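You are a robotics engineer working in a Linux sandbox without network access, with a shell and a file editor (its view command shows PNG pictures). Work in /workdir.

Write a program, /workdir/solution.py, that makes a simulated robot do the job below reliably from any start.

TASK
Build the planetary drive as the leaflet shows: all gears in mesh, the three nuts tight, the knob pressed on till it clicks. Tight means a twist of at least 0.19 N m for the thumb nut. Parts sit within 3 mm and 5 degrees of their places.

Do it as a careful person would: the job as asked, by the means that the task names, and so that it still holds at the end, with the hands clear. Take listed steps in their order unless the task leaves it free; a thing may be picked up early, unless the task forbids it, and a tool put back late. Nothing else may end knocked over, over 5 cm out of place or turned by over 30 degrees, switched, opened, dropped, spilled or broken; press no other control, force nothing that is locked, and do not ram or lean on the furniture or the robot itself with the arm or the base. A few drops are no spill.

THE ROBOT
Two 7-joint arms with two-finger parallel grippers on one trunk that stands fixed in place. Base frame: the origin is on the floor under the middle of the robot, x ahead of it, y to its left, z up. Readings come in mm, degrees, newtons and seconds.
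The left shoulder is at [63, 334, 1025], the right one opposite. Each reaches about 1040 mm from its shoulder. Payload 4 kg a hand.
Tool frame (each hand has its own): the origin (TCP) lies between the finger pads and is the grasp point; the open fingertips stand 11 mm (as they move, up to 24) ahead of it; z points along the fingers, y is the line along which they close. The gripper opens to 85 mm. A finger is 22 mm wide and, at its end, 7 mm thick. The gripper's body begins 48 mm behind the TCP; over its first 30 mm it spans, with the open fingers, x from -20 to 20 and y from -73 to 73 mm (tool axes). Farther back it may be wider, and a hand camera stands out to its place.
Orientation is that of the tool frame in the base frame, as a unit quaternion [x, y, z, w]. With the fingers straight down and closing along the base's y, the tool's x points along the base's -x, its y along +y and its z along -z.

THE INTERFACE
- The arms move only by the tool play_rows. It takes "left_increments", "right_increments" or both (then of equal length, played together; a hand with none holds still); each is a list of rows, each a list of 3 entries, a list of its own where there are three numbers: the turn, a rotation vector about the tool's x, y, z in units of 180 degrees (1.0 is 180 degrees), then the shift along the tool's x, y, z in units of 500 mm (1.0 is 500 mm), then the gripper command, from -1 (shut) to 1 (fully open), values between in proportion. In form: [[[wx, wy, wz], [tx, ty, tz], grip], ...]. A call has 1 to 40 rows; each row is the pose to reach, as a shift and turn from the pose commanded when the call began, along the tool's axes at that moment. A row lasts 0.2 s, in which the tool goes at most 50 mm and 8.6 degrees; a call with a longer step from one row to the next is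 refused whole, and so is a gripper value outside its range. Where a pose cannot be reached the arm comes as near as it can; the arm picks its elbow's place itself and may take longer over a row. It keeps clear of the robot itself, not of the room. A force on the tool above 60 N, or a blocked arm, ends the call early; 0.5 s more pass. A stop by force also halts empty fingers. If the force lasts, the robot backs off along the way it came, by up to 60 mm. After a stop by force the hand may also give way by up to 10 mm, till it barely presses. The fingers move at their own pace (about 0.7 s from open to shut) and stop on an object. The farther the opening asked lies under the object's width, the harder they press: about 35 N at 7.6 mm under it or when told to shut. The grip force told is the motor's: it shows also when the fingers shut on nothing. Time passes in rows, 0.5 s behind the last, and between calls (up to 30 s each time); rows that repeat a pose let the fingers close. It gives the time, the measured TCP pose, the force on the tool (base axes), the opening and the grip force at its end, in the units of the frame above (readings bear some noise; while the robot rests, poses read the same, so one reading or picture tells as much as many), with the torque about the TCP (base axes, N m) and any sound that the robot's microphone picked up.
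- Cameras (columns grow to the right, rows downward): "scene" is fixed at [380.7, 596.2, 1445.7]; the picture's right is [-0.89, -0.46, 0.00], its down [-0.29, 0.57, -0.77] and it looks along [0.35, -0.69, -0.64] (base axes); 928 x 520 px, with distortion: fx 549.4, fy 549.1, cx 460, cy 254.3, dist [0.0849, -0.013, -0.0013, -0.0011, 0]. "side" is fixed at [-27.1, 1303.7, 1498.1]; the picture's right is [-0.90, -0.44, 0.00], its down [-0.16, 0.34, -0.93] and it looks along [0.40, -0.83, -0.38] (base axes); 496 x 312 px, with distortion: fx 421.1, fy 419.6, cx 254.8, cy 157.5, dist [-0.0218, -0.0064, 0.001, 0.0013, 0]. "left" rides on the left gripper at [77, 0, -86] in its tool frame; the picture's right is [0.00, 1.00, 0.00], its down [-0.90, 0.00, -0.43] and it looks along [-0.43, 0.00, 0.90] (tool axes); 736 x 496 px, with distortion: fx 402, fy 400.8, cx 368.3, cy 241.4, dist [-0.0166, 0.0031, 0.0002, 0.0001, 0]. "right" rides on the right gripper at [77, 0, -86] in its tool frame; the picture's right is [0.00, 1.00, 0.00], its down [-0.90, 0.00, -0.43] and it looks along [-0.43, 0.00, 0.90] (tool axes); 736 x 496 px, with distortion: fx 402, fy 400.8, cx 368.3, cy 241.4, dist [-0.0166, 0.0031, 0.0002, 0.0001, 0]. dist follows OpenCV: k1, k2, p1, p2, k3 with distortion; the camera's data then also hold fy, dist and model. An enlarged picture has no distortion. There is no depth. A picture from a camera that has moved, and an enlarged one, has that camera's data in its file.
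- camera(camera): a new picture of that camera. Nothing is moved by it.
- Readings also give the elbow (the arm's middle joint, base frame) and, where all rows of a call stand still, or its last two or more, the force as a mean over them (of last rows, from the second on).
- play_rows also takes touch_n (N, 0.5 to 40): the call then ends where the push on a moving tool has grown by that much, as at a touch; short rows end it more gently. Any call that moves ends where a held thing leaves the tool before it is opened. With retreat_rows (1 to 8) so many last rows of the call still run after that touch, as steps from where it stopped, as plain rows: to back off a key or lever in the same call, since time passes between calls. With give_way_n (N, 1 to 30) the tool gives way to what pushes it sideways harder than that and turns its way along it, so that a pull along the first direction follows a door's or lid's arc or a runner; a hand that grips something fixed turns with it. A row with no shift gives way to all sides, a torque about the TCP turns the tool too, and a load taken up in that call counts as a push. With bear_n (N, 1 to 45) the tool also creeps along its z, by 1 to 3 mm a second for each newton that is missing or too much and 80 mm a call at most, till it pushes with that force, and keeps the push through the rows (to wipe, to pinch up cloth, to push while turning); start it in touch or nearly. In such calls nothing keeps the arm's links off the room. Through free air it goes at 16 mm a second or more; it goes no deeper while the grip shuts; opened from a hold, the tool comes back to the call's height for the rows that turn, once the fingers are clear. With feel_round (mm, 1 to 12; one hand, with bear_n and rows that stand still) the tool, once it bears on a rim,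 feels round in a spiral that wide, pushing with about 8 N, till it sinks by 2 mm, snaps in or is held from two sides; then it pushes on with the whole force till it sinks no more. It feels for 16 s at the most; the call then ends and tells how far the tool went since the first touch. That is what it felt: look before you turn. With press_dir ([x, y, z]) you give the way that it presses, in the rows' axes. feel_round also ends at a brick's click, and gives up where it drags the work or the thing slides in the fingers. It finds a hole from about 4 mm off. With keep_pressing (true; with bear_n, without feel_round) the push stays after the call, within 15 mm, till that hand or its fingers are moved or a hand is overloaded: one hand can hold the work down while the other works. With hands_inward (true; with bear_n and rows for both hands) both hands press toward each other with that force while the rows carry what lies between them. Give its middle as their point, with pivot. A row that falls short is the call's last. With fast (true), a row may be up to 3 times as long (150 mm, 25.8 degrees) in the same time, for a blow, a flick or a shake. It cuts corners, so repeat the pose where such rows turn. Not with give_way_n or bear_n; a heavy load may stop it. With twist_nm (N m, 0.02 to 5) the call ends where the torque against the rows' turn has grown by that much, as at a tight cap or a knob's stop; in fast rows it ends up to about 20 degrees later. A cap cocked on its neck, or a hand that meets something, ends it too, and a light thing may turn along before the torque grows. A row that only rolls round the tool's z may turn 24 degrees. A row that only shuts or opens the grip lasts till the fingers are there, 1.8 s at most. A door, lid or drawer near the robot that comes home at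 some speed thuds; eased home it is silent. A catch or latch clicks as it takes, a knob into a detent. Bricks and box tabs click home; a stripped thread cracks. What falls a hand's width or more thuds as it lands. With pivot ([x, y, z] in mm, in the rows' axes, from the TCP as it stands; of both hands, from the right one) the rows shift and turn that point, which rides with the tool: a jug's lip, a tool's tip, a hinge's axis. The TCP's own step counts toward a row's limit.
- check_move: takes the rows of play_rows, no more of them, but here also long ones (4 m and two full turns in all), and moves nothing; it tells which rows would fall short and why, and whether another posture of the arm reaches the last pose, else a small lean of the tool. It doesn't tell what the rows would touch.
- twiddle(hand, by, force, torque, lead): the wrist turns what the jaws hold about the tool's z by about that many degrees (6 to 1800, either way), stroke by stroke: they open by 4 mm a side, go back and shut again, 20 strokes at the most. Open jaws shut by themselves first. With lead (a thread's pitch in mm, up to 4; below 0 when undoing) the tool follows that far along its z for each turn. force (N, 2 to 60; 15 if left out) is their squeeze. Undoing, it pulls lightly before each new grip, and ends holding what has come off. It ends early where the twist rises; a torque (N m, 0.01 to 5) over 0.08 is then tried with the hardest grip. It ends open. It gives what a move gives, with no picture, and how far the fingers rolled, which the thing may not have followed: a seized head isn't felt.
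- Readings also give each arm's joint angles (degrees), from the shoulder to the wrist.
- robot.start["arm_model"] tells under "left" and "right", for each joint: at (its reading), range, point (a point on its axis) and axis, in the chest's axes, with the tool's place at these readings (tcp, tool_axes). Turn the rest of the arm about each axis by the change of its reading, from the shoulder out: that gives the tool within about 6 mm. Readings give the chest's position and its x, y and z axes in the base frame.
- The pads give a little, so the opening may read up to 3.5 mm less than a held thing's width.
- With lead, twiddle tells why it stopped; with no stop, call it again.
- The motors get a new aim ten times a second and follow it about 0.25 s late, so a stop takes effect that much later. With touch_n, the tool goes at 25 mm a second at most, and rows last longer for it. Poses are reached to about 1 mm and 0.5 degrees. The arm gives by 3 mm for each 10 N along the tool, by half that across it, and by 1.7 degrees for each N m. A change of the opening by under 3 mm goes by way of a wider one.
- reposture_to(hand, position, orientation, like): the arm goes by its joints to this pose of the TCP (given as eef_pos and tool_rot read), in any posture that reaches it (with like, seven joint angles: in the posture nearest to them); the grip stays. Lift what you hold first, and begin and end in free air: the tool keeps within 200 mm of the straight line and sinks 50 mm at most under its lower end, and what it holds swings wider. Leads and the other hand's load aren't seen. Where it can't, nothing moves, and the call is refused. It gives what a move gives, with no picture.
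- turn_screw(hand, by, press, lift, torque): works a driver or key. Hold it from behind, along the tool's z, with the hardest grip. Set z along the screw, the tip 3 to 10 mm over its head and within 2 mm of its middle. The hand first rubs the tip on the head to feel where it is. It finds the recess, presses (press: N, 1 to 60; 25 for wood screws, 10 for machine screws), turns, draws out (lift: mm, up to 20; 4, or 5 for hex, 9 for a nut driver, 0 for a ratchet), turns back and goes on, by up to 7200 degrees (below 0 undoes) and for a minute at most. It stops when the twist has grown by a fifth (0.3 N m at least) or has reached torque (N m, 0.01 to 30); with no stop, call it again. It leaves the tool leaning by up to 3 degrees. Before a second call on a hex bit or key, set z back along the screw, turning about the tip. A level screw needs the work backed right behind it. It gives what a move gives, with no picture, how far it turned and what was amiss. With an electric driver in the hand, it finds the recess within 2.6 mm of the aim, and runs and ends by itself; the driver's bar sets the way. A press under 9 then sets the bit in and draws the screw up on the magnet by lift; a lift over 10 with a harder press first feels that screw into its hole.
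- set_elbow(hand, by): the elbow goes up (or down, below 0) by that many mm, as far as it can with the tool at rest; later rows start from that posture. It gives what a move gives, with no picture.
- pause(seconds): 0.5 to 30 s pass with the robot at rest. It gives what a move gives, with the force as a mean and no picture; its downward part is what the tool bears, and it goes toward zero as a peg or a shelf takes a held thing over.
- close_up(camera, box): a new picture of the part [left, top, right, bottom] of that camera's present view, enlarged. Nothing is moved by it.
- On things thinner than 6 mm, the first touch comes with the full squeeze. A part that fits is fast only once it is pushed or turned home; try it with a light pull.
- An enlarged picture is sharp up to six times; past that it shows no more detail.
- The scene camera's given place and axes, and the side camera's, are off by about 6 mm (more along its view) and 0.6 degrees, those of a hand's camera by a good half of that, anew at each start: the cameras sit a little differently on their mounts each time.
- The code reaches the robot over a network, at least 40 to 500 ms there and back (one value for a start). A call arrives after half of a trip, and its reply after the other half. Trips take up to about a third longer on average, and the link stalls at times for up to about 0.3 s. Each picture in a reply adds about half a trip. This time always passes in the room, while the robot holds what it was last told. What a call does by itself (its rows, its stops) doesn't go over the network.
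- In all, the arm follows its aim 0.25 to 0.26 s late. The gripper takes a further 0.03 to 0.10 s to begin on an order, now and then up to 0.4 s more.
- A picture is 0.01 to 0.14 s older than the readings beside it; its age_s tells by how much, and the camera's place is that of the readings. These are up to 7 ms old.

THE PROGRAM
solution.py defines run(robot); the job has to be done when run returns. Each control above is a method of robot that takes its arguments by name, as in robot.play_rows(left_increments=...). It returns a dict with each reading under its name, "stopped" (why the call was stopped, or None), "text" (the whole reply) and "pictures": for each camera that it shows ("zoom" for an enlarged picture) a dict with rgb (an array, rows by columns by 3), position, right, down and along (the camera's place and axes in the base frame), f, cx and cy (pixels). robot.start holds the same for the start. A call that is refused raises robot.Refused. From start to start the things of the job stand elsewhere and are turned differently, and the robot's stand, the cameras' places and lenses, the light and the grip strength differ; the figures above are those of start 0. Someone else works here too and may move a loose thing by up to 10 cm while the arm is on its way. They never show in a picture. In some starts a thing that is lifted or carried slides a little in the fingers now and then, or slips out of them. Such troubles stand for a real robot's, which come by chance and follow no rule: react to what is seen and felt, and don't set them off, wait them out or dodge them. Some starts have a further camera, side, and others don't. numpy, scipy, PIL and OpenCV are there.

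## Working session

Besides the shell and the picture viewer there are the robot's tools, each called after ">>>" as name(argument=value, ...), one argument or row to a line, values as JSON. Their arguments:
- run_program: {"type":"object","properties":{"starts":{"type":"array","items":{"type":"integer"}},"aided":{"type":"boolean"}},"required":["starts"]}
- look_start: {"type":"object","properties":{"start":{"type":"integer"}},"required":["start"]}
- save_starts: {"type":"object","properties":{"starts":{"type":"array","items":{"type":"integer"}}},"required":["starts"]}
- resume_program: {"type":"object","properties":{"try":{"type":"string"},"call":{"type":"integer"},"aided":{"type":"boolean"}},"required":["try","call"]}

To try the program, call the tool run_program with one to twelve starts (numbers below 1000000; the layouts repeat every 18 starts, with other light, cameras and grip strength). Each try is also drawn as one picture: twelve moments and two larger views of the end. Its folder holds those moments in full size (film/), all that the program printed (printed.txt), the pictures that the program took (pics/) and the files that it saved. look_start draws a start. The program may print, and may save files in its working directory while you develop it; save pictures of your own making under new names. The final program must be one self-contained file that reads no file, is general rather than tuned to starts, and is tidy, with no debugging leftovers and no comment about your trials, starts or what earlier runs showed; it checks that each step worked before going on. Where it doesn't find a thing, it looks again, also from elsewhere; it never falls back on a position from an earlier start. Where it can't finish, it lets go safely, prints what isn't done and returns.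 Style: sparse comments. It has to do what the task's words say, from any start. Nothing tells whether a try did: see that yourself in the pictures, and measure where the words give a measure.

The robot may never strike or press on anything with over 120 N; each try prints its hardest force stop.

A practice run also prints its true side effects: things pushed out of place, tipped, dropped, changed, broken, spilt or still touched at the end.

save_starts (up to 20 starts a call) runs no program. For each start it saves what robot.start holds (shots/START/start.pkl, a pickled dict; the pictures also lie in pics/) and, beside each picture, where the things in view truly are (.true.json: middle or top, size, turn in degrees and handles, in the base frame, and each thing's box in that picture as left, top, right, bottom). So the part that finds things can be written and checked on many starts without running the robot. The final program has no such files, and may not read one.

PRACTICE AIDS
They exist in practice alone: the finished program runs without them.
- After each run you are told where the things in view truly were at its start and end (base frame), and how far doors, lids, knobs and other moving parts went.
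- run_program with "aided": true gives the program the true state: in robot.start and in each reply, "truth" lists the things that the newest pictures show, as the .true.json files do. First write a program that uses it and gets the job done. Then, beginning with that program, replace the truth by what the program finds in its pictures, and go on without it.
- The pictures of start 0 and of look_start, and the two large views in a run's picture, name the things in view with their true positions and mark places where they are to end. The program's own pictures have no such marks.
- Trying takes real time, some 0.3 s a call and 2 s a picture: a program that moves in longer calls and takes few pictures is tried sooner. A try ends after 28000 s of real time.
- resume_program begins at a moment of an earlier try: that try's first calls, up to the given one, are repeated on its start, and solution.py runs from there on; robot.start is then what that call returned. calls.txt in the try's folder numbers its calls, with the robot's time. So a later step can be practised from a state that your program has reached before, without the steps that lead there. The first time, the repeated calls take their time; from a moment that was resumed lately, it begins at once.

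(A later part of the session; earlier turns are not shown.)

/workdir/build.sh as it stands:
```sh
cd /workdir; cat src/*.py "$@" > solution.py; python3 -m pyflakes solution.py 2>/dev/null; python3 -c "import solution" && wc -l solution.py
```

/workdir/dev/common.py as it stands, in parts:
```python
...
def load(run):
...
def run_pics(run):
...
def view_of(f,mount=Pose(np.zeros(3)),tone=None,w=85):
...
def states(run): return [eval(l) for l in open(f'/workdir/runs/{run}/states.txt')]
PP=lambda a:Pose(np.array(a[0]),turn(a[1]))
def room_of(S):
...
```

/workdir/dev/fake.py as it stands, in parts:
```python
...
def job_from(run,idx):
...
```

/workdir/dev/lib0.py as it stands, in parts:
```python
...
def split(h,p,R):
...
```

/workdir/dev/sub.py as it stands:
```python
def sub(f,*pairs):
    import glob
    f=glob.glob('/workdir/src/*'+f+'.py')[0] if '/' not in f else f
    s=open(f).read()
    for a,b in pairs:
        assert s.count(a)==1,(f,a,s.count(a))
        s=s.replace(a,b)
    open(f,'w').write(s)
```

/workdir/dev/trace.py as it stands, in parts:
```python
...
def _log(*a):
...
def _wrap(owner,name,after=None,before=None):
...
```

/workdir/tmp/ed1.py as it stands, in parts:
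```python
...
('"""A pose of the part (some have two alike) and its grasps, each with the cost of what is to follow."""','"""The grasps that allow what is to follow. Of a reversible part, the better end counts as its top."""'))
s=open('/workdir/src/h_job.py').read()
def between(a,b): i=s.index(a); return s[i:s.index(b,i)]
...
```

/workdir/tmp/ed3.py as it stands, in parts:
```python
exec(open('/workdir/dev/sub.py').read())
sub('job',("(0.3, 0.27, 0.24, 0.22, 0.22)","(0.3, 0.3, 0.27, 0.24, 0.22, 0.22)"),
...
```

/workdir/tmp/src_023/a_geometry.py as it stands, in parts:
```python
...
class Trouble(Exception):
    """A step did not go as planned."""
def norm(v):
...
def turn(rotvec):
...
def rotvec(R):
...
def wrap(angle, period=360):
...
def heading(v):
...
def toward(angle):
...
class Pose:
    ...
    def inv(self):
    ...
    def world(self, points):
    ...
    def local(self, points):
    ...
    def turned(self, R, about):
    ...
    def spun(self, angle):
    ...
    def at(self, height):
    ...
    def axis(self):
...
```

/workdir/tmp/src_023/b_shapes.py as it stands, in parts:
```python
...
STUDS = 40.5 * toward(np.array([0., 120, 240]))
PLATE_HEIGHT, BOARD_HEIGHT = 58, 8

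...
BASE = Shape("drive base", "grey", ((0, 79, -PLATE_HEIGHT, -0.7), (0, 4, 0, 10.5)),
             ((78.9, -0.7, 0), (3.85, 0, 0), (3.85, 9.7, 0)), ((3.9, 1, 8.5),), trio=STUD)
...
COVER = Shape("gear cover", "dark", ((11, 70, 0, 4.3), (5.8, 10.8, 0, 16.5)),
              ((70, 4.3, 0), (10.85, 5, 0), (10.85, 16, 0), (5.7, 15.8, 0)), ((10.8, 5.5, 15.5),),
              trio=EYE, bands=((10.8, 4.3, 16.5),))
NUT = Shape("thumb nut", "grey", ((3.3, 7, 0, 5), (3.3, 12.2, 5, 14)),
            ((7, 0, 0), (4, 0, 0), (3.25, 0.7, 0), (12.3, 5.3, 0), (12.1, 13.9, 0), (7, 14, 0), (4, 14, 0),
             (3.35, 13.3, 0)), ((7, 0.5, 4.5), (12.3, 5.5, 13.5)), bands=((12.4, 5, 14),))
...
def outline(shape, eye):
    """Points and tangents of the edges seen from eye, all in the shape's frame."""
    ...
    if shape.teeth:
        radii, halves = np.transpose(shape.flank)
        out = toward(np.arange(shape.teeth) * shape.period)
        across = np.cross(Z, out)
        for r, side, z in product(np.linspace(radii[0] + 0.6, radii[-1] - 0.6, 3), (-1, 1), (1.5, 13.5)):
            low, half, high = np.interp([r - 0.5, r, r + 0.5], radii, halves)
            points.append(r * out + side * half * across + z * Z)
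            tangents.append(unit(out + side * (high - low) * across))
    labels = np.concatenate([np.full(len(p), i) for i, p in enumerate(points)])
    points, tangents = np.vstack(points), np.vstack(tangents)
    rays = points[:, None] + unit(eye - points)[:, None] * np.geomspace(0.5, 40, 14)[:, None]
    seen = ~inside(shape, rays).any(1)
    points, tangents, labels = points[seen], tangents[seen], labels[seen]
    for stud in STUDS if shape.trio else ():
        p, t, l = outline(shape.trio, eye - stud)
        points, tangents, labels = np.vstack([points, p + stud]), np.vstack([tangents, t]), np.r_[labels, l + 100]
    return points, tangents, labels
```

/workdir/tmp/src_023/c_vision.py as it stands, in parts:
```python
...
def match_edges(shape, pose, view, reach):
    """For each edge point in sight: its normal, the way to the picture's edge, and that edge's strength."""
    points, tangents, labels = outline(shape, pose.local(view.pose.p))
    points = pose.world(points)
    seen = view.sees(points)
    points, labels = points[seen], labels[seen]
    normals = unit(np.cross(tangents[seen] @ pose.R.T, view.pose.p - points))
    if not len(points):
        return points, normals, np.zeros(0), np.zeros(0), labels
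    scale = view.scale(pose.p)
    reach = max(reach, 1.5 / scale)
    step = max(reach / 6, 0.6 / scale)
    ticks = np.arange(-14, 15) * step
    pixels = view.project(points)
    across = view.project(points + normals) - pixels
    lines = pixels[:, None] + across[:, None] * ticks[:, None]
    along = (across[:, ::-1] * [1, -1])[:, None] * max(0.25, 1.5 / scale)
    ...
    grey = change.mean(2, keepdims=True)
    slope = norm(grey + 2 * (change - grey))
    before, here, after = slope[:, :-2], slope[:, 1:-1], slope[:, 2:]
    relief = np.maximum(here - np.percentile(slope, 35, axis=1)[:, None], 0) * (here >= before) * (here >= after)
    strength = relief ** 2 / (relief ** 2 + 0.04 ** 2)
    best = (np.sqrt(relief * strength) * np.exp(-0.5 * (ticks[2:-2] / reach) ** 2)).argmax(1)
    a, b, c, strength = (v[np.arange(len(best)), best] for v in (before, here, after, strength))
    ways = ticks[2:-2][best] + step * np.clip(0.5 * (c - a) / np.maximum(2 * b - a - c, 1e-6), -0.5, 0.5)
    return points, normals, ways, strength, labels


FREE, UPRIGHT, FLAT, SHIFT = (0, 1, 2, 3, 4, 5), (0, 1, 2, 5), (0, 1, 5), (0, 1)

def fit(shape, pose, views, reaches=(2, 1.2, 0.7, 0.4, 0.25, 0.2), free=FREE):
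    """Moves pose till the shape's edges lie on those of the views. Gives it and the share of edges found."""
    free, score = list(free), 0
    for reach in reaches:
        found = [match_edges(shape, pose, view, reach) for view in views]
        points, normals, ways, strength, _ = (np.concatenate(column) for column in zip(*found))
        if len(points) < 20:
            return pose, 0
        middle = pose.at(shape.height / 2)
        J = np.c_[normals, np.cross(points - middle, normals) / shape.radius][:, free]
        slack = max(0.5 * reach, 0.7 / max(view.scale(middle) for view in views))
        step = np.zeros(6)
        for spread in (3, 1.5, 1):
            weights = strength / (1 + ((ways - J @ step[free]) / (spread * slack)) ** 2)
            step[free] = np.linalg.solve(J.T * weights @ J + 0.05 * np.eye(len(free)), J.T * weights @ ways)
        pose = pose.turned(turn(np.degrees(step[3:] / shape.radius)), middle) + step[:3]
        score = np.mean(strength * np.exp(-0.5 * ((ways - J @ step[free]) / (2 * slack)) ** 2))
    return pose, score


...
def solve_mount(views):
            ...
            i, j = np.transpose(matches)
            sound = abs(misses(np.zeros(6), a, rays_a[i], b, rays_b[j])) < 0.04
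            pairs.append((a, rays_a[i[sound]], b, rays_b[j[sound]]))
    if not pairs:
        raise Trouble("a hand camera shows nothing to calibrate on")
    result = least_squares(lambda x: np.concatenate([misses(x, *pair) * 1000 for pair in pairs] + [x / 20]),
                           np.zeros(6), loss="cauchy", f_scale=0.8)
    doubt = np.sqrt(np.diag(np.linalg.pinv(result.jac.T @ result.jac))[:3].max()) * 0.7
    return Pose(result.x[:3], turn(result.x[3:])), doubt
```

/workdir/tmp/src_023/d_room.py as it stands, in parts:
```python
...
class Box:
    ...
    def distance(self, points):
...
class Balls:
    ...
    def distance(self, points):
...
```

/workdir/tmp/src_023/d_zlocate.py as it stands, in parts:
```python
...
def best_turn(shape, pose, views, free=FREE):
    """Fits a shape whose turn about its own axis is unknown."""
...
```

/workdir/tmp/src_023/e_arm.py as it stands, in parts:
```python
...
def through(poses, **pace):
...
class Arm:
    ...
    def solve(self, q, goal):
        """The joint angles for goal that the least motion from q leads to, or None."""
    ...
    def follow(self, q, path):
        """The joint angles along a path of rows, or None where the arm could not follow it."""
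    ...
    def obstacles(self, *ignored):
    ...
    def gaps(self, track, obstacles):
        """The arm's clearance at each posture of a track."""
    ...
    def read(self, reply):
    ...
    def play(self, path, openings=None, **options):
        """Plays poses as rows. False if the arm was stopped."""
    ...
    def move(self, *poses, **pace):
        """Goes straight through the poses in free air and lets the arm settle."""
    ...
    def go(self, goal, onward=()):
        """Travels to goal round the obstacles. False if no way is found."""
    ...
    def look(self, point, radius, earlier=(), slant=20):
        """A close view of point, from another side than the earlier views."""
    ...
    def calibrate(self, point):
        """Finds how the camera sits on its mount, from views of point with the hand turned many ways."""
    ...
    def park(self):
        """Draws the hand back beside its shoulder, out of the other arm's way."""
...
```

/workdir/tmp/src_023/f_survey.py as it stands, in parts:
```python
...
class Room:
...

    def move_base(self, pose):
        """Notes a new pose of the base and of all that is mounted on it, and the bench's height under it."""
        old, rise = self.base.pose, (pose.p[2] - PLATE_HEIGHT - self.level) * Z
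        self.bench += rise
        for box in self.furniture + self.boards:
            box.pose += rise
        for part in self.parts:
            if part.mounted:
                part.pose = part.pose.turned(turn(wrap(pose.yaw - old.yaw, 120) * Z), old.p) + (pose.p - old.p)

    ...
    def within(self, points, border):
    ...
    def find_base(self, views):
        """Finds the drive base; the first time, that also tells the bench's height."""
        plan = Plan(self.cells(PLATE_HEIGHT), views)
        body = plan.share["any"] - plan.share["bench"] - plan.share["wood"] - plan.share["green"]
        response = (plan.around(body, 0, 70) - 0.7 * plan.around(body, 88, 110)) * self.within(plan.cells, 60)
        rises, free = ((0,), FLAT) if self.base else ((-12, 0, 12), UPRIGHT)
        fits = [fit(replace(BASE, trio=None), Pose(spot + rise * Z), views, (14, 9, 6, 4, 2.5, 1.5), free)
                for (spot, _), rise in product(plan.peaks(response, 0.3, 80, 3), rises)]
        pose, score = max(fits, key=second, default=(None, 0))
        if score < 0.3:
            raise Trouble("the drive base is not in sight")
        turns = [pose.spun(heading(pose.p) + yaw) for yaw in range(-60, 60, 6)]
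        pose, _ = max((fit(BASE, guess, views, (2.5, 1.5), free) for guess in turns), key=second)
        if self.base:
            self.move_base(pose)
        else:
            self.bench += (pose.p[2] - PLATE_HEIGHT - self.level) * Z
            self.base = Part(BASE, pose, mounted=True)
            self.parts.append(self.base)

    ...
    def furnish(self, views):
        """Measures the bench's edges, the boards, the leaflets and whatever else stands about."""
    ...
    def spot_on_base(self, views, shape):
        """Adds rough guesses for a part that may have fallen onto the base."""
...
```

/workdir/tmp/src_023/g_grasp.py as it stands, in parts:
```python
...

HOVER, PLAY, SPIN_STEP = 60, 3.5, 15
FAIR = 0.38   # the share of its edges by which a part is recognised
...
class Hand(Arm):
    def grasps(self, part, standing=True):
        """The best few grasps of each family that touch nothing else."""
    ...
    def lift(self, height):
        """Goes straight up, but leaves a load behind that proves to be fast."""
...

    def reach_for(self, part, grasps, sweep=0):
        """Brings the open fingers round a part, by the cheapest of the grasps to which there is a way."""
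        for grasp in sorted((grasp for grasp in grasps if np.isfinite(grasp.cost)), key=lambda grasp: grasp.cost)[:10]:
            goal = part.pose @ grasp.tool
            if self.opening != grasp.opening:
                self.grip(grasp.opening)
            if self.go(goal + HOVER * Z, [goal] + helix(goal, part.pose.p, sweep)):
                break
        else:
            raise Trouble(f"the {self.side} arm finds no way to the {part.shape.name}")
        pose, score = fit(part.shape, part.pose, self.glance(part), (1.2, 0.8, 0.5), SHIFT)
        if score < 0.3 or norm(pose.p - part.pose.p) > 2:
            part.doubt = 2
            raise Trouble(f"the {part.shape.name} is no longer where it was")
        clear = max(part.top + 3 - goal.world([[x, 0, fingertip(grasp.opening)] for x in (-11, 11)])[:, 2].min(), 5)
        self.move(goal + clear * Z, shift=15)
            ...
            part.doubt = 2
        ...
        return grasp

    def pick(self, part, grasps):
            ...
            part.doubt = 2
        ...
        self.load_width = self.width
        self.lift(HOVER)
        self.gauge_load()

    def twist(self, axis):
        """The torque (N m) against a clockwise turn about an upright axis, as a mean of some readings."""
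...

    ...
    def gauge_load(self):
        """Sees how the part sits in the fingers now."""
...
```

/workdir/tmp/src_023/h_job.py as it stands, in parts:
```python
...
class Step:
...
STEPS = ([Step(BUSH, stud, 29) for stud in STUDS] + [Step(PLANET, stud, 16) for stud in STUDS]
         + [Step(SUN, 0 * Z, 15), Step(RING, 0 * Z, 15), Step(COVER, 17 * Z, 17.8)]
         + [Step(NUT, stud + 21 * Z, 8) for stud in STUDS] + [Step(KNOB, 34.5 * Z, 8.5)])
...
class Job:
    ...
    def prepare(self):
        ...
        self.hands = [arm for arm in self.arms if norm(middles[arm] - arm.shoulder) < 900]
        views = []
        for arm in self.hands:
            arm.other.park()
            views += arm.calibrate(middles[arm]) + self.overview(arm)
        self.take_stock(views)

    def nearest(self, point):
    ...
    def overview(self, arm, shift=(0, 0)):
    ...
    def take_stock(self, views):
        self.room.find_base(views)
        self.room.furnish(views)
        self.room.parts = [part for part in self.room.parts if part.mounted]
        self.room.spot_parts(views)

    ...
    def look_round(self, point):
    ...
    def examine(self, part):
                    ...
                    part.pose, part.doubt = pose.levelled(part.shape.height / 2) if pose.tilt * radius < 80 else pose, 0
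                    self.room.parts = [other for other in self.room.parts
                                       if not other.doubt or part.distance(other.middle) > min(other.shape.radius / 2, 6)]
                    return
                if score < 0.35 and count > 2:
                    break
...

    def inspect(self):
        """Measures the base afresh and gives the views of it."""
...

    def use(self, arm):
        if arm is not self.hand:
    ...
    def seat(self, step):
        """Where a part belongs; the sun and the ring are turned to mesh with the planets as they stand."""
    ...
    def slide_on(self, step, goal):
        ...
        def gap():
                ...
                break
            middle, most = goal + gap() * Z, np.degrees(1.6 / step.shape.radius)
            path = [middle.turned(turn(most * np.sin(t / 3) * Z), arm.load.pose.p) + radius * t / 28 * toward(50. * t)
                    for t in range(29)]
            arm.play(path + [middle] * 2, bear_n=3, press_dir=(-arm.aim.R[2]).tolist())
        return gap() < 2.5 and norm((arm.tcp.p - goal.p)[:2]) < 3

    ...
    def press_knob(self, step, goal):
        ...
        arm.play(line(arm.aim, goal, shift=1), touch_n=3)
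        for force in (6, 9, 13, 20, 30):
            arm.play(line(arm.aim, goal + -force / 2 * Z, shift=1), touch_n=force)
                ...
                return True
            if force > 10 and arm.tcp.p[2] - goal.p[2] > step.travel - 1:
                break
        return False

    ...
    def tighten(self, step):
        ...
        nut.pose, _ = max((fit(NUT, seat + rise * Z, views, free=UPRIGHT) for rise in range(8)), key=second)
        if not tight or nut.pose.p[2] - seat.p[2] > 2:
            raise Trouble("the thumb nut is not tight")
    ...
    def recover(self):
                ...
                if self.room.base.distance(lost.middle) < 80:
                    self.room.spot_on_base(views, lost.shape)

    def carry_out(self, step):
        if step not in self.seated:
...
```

```bash
cd /workdir && cat > tmp/ed4.py <<'EOF'
exec(open('/workdir/dev/sub.py').read())
sub('vision',("""    return Pose(result.x[:3], turn(result.x[3:])), doubt
""","""    return Pose(result.x[:3], turn(result.x[3:])), doubt


def refine_mount(mount, shape, pose, views):
    \"\"\"The camera's seat with which all views agree on an upright shape that stands near pose.\"\"\"
    for reach in (2, 1.2, 0.8, 0.5, 0.5):
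        found = []
        for view in views:
            view.pose = view.given @ mount
            points, normals, ways, strength = match_edges(shape, pose, view, reach)
            about_eye, about_shape = (np.radians(np.cross(points - frame.p, normals)) for frame in (view.pose, pose))
            found.append((np.c_[-normals @ view.pose.R, -about_eye @ view.pose.R, normals, about_shape[:, 2]], ways, strength))
        step = robust_step(*map(np.concatenate, zip(*found)), reach / 2, 0.3)
        mount, pose = mount @ Pose(step[:3], turn(step[3:6])), pose.spun(step[9]) + step[6:9]
    return mount
"""),
("""def fit(shape, pose, views,""","""def robust_step(J, ways, strength, slack, damping):
    \"\"\"The least-squares step that heeds those ways little that miss by more than slack.\"\"\"
    step = np.zeros(J.shape[1])
    for spread in (3, 1.5, 1):
        weights = strength / (1 + ((ways - J @ step) / (spread * slack)) ** 2)
        step = np.linalg.solve(J.T * weights @ J + damping * np.eye(len(step)), J.T * weights @ ways)
    return step


def fit(shape, pose, views,"""),
("""        for spread in (3, 1.5, 1):
            weights = strength / (1 + ((ways - J @ step[free]) / (spread * slack)) ** 2)
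            step[free] = np.linalg.solve(J.T * weights @ J + 0.05 * np.eye(len(free)), J.T * weights @ ways)
""","""        step[free] = robust_step(J, ways, strength, slack, 0.05)
"""),
("points, normals, ways, strength, _ = (np.concatenate(column) for column in zip(*found))","points, normals, ways, strength = map(np.concatenate, zip(*found))"),
("points, tangents, labels = outline(","points, tangents = outline("),("    points, labels = points[seen], labels[seen]\n","    points = points[seen]\n"),
("np.zeros(0), np.zeros(0), labels","np.zeros(0), np.zeros(0)"),("return points, normals, ways, strength, labels","return points, normals, ways, strength"))
sub('shapes',("    labels = np.concatenate([np.full(len(p), i) for i, p in enumerate(points)])\n",""),
("    points, tangents, labels = points[seen], tangents[seen], labels[seen]\n","    points, tangents = points[seen], tangents[seen]\n"),
("        p, t, l = outline(","        p, t = outline("),
("        points, tangents, labels = np.vstack([points, p + stud]), np.vstack([tangents, t]), np.r_[labels, l + 100]\n    return points, tangents, labels","        points, tangents = np.vstack([points, p + stud]), np.vstack([tangents, t])\n    return points, tangents"))
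sub('survey',("""* self.within(plan.cells, 60)
""","""* self.within(plan.cells, 60)
        if self.base:
            response *= norm(plan.cells - self.base.pose.p) < 150
"""))
sub('grasp',("""        self.lift(HOVER)
        self.gauge_load()
""","""        self.lift(22)
        self.move(*self.way_inland(HOVER - 22), shift=18)
        self.gauge_load()
"""),
("""    def reach_for(self""","""    def way_inland(self, height):
        \"\"\"A way up by height that takes the load back from the bench's edge, as far as there is room.\"\"\"
        bench, top = self.room.bench, self.aim + height * Z
        lacking = EDGE_MARGIN - bench.local(self.load.middle)[0]
        for rise, share, slope in product((0, height / 2), (1, 0.6), (0, -0.4, 0.4, -1, 1)) if lacking > 10 else ():
            shift = bench.R @ [1, slope, 0] * lacking * share
            poses = [self.aim + rise * Z, self.aim + (rise * Z + shift), top + shift]
            track = self.follow(self.q, through(poses, shift=6))
            if track and self.gaps(track[2:], self.obstacles()).min() > 6:
                return poses
        return [top]

    def reach_for(self"""),("HOVER, PLAY, SPIN_STEP = 60, 3.5, 15","HOVER, PLAY, SPIN_STEP, EDGE_MARGIN = 60, 3.5, 15, 120"))
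sub('job',("""        views = []
        for arm in self.hands:
            arm.other.park()
            views += arm.calibrate(middles[arm]) + self.overview(arm)
        self.take_stock(views)
""","""        views = {}
        for arm in self.hands:
            arm.other.park()
            views[arm] = arm.calibrate(middles[arm]) + self.overview(arm)
        for measure in (self.room.find_base, self.room.furnish, self.take_stock):
            measure(sum(views.values(), []))
        for arm in self.hands[::-1]:
            self.use(arm)
            close = self.inspect(4)
            arm.mount = refine_mount(arm.mount, BASE, self.room.base.pose, views[arm] + close)
        self.hand = None
"""),
("""        self.room.find_base(views)
        self.room.furnish(views)
        self.room.parts =""","""        self.room.parts ="""),
("""                    self.room.parts = [other for other in self.room.parts
                                       if not other.doubt or part.distance(other.middle) > min(other.shape.radius / 2, 6)]
                    return
""","""                    return self.room.drop_doubles(part)
"""),
(open('/workdir/src/h_job.py').read().split("    def inspect(self):")[1].split("    def use(self")[0].join(["    def inspect(self):",""]),
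"""    def inspect(self, count=2):
        \"\"\"Measures the base afresh and gives the views of it.\"\"\"
        base = self.room.base
        for _ in range(3):
            views = []
            for _ in range(count):
                views.append(self.hand.look(base.pose.at(15), 82, views, slant=35))
            if self.room.measure_base(views):
                return views
            self.room.find_base(self.look_round(base.pose.p))
        raise Trouble("the drive base can't be measured")

"""),
("""            middle, most = goal + gap() * Z, np.degrees(1.6 / step.shape.radius)
            path = [middle.turned(turn(most * np.sin(t / 3) * Z), arm.load.pose.p) + radius * t / 28 * toward(50. * t)
                    for t in range(29)]
            arm.play(path + [middle] * 2, bear_n=3, press_dir=(-arm.aim.R[2]).tolist())
""","""            arm.jiggle(goal + gap() * Z, radius)
"""),
("""        for force in (6, 9, 13, 20, 30):""","""        for force in (9, 9, 13, 20):"""),
("""            if force > 10 and arm.tcp.p[2] - goal.p[2] > step.travel - 1:
                break
""","""            arm.jiggle(goal + (arm.tcp.p - goal.p) * Z, 1 + force / 12)
"""),
("""                    self.room.spot_on_base(views, lost.shape)
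""","""                    self.room.spot_on_base(views, lost.shape)
            self.hand = None
"""),
("""        if not tight or nut.pose.p[2] - seat.p[2] > 2:""","""        if not tight or nut.pose.p[2] - seat.p[2] > 2:"""),
)
sub('grasp',("""    def twist(self, axis):""","""    def jiggle(self, middle, radius):
        \"\"\"Rubs the load lightly round the tool pose middle, rocking it about its axis.\"\"\"
        most = np.degrees(1.6 / self.load.shape.radius)
        path = [middle.turned(turn(most * np.sin(t / 3) * Z), self.load.pose.p) + radius * t / 28 * toward(50. * t)
                for t in range(29)]
        self.play(path + [middle] * 2, bear_n=3, press_dir=(-self.aim.R[2]).tolist())

    def twist(self, axis):"""))
sub('survey',("""    def move_base(self, pose):""","""    def drop_doubles(self, part):
        \"\"\"Forgets the other guesses at the place where the part has been measured.\"\"\"
        for other in list(self.parts):
            least = other.shape.radius if other.shape is part.shape else min(other.shape.radius / 2, 6)
            if other is not part and not other.mounted and part.distance(other.middle) < min(least, 9):
                self.parts.remove(other)

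    def measure_base(self, views):
        \"\"\"Measures the base where it was; False if it isn't there. Cover and nuts tell what they hide: height and turn.\"\"\"
        guess, free, nuts = self.base.pose, UPRIGHT, {}
        for part in self.parts:
            if part.mounted and part.shape in (COVER, NUT):
                pose, score = fit(part.shape, part.pose, self.screened(views, part), free=UPRIGHT)
                if part.shape is COVER:
                    guess, free = guess + (score > 0.55) * (pose.p - guess.at(COVER_SEAT)) * Z, FLAT
                elif score > 0.45 and norm((guess.world(STUDS) - pose.p)[:, :2]).min() < 5:
                    nuts[part] = pose
        screened = self.screened(views, self.base)
        pose, score = fit(BASE, guess, screened, (3, 2, 1.2, 0.7, 0.4, 0.25), free)
        if nuts:
            studs = (pose if score > FAIR else guess).world(STUDS)
            for nut in nuts.values():
                studs[norm(studs - nut.p).argmin(), :2] = nut.p[:2]
            middle = studs.mean(0)
            pose = Pose(middle, guess.R).spun(wrap(heading(studs - middle) - guess.yaw, BASE.period).mean())
        else:
            pose, score = max((pose, score + 0.08), best_turn(BASE, pose, screened, free), key=second)
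            if score < FAIR + 0.05:
                return False
        self.move_base(pose)
        for part, pose in nuts.items():
            part.pose, part.doubt = pose, 0
        return True

    def move_base(self, pose):"""))
sub('shapes',("PLATE_HEIGHT, BOARD_HEIGHT = 58, 8","PLATE_HEIGHT, BOARD_HEIGHT, COVER_SEAT = 58, 8, 17"))
sub('job',("Step(COVER, 17 * Z, 17.8)","Step(COVER, COVER_SEAT * Z, 17.8)"))
EOF
python3 tmp/ed4.py; sh build.sh dev/trace.py
cat > tmp/t8.py <<'EOF'
exec(open('/workdir/dev/common.py').read())
for n in sys.argv[1:]:
  run='023_start'+n; S=states(run); Zs=run_pics(run); T=[l.split() for l in open(f'/workdir/runs/{run}/trace.txt')]
  for t in T:
    if t[2]=='inspect':
      c=int(t[1][1:]); s=[s for s in S if s['call']>=c]
      if s and s[0]['done']>=9 and s[0]['call']<c+4:
        s=s[0]; r=room_of(s); m=PP(s['arms'][t[3]=='right'][0]); old=room_of([q for q in S if q['done']==9][0]).base.pose
        for p in r.parts:
            if p.shape is NUT and p.pose.p[2]>810: p.mounted=True; p.doubt=0
        keep={p:p.pose for p in r.parts}; r.move_base(old)
        for p in r.parts:
            if p.shape is NUT and p.mounted: st=old.world(STUDS); p.pose=Pose(np.r_[st[norm(st-p.pose.p).argmin(),:2]+[.7,-.7],p.pose.p[2]])
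        ok=r.measure_base([view_of(Zs[q],m) for q in [q for q in Zs if q<=c][-2:]])
        print(n,c,t[3],ok,r.base.pose.p-old.p,round(wrap(r.base.pose.yaw-old.yaw),2),[r.base.pose.local(p.pose.p).round(1).tolist() for p in r.parts if p.mounted and p.shape is NUT])
EOF
python3 tmp/t8.py 18 19 20 23 26 28
```

```text
2058 solution.py
18 396 right True [-0.01  0.06  0.39] -0.04 []
18 525 right True [-0.04 -1.41  1.45] 0.4 [[40.2, -0.2, 21.5]]
18 631 right True [-1.05 -0.92 -0.27] 0.45 [[40.5, -0.2, 21.4], [-20.4, 35.0, 21.5]]
18 720 right True [ 0.45 -0.99  0.  ] 0.22 [[38.6, 1.0, 23.2], [-19.6, 34.3, 21.5], [-19.6, -35.8, 23.2]]
18 743 right True [ 1.48 -1.84  0.  ] 4.6 [[41.1, -0.8, 21.5], [-19.6, 34.3, 21.5], [-19.6, -35.8, 18.6]]
19 341 right True [0.01 0.   0.06] 0.01 []
19 442 right True [ 0.17 -0.05  0.36] 0.01 [[40.3, -0.0, 21.4]]
19 531 right True [ 0.03 -0.06 -0.42] -0.19 [[40.5, -0.1, 21.4], [-20.3, 35.0, 21.4]]
19 562 right True [-0.01  0.03  0.02] -0.29 [[40.5, -0.0, 21.4], [-20.2, 35.0, 21.6], [-20.2, -35.0, 27.4]]
20 343 right True [ 0.02 -0.01  0.03] -0.01 []
20 446 right True [ 0.17 -0.08  0.1 ] 0.0 [[40.4, 0.0, 21.2]]
20 475 right True [-0.75  0.08 -0.14] 0.23 [[40.4, -0.0, 21.4], [-20.2, 35.0, 27.3]]
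23 329 right True [ 0.   -0.01  0.13] 0.02 []
23 451 right True [-0.04  0.51  0.39] 0.05 [[40.6, -0.0, 20.9]]
23 542 right True [-0.28  1.46  0.13] 0.25 [[40.9, 0.0, 21.1], [-20.4, 35.2, 21.2]]
23 575 right True [-0.63  0.75  0.37] 0.11 [[41.0, 0.2, 21.3], [-20.3, 35.0, 21.8], [-20.7, -35.2, 27.0]]
26 328 right True [-0.01 -0.    0.07] -0.01 []
26 443 right True [-0.12  0.11  0.03] -0.1 [[40.3, 0.1, 21.7]]
26 478 right True [-0.4   0.13  0.63] -0.0 [[40.5, 0.1, 21.4], [-20.2, 34.9, 27.0]]
28 354 left True [ 0.01  0.01 -0.03] 0.0 []
28 466 left True [-0.25  0.05 -0.18] 0.05 [[40.5, -0.0, 21.2]]
28 589 left True [-0.33  0.08 -0.09] 0.01 [[40.6, 0.0, 21.4], [-20.3, 35.1, 21.5]]
28 699 left True [-0.12 -0.22 -0.13] 0.11 [[40.6, 0.0, 21.3], [-20.3, 35.1, 21.5], [-20.3, -35.1, 21.2]]
```

```bash
cd /workdir && cat >> dev/trace.py <<'EOF'
_wrap(globals(),'refine_mount',lambda r,b,m,*a:_log('refined',r.p-m.p,rotvec(r.R@m.R.T)))
_wrap(Hand,'way_inland',lambda r,b,a,h:_log('  inland',round(a.room.bench.local(a.load.middle)[0]),(r[0].p-a.aim.p).round(),(r[-1].p-a.aim.p).round()))
EOF
cat > tmp/t9.py <<'EOF'
exec(open('/workdir/dev/fake.py').read())
for run in ('023_start29','023_start30'):
  j=job_from(run,states(run)[0]['call'])
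  for part in [p for p in j.room.parts if not p.mounted and j.room.bench.local(p.middle)[0]<110]:
    arm=j.nearest(part.middle)[0]; arm.other.park(); d=part.doubt; part.doubt=0
    g=min(arm.grasps(part),key=lambda g:g.cost+abs(g.tool.R[2,0]-.3)*3); goal=part.pose@g.tool
    arm.opening=arm.width=g.width; arm.go(goal+60*Z,[goal]); arm.move(goal+22*Z); arm.load=part; arm.hold=g.tool.inv(); t=time.time()
    r=arm.way_inland(38); print(part.shape.name,round(j.room.bench.local(part.middle)[0]),(r[0].p-arm.aim.p).round(),(r[-1].p-arm.aim.p).round(),round(time.time()-t,1))
    arm.load=None; arm.move(goal+90*Z); part.doubt=d
EOF
python3 tmp/t9.py; sh build.sh dev/trace.py
```

```text
planet gear 38 [0. 0. 0.] [49. 20. 38.] 0.1
brass bush 84 [0. 0. 0.] [36.  0. 38.] 0.0
brass bush 48 [ 0.  0. 38.] [ 0.  0. 38.] 0.2
hand knob 44 [0. 0. 0.] [ 76. -76.  38.] 0.0
thumb nut 16 [0. 0. 0.] [104.  42.  38.] 0.0
thumb nut 86 [0. 0. 0.] [34.  0. 38.] 0.0
planet gear 72 [0. 0. 0.] [48. -0. 38.] 0.0
planet gear 68 [0. 0. 0.] [52. -0. 38.] 0.0
sun gear 88 [0. 0. 0.] [32. -0. 38.] 0.0
brass bush 50 [0. 0. 0.] [42. 42. 38.] 0.1
brass bush 52 [0. 0. 0.] [68. 68. 38.] 0.1
brass bush 58 [0. 0. 0.] [62. -0. 38.] 0.0
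hand knob 74 [ 0.  0. 38.] [ 0.  0. 38.] 0.2
thumb nut 26 [0. 0. 0.] [ 94. -38.  38.] 0.0
thumb nut 40 [0. 0. 0.] [80. -0. 38.] 0.0
2060 solution.py
```

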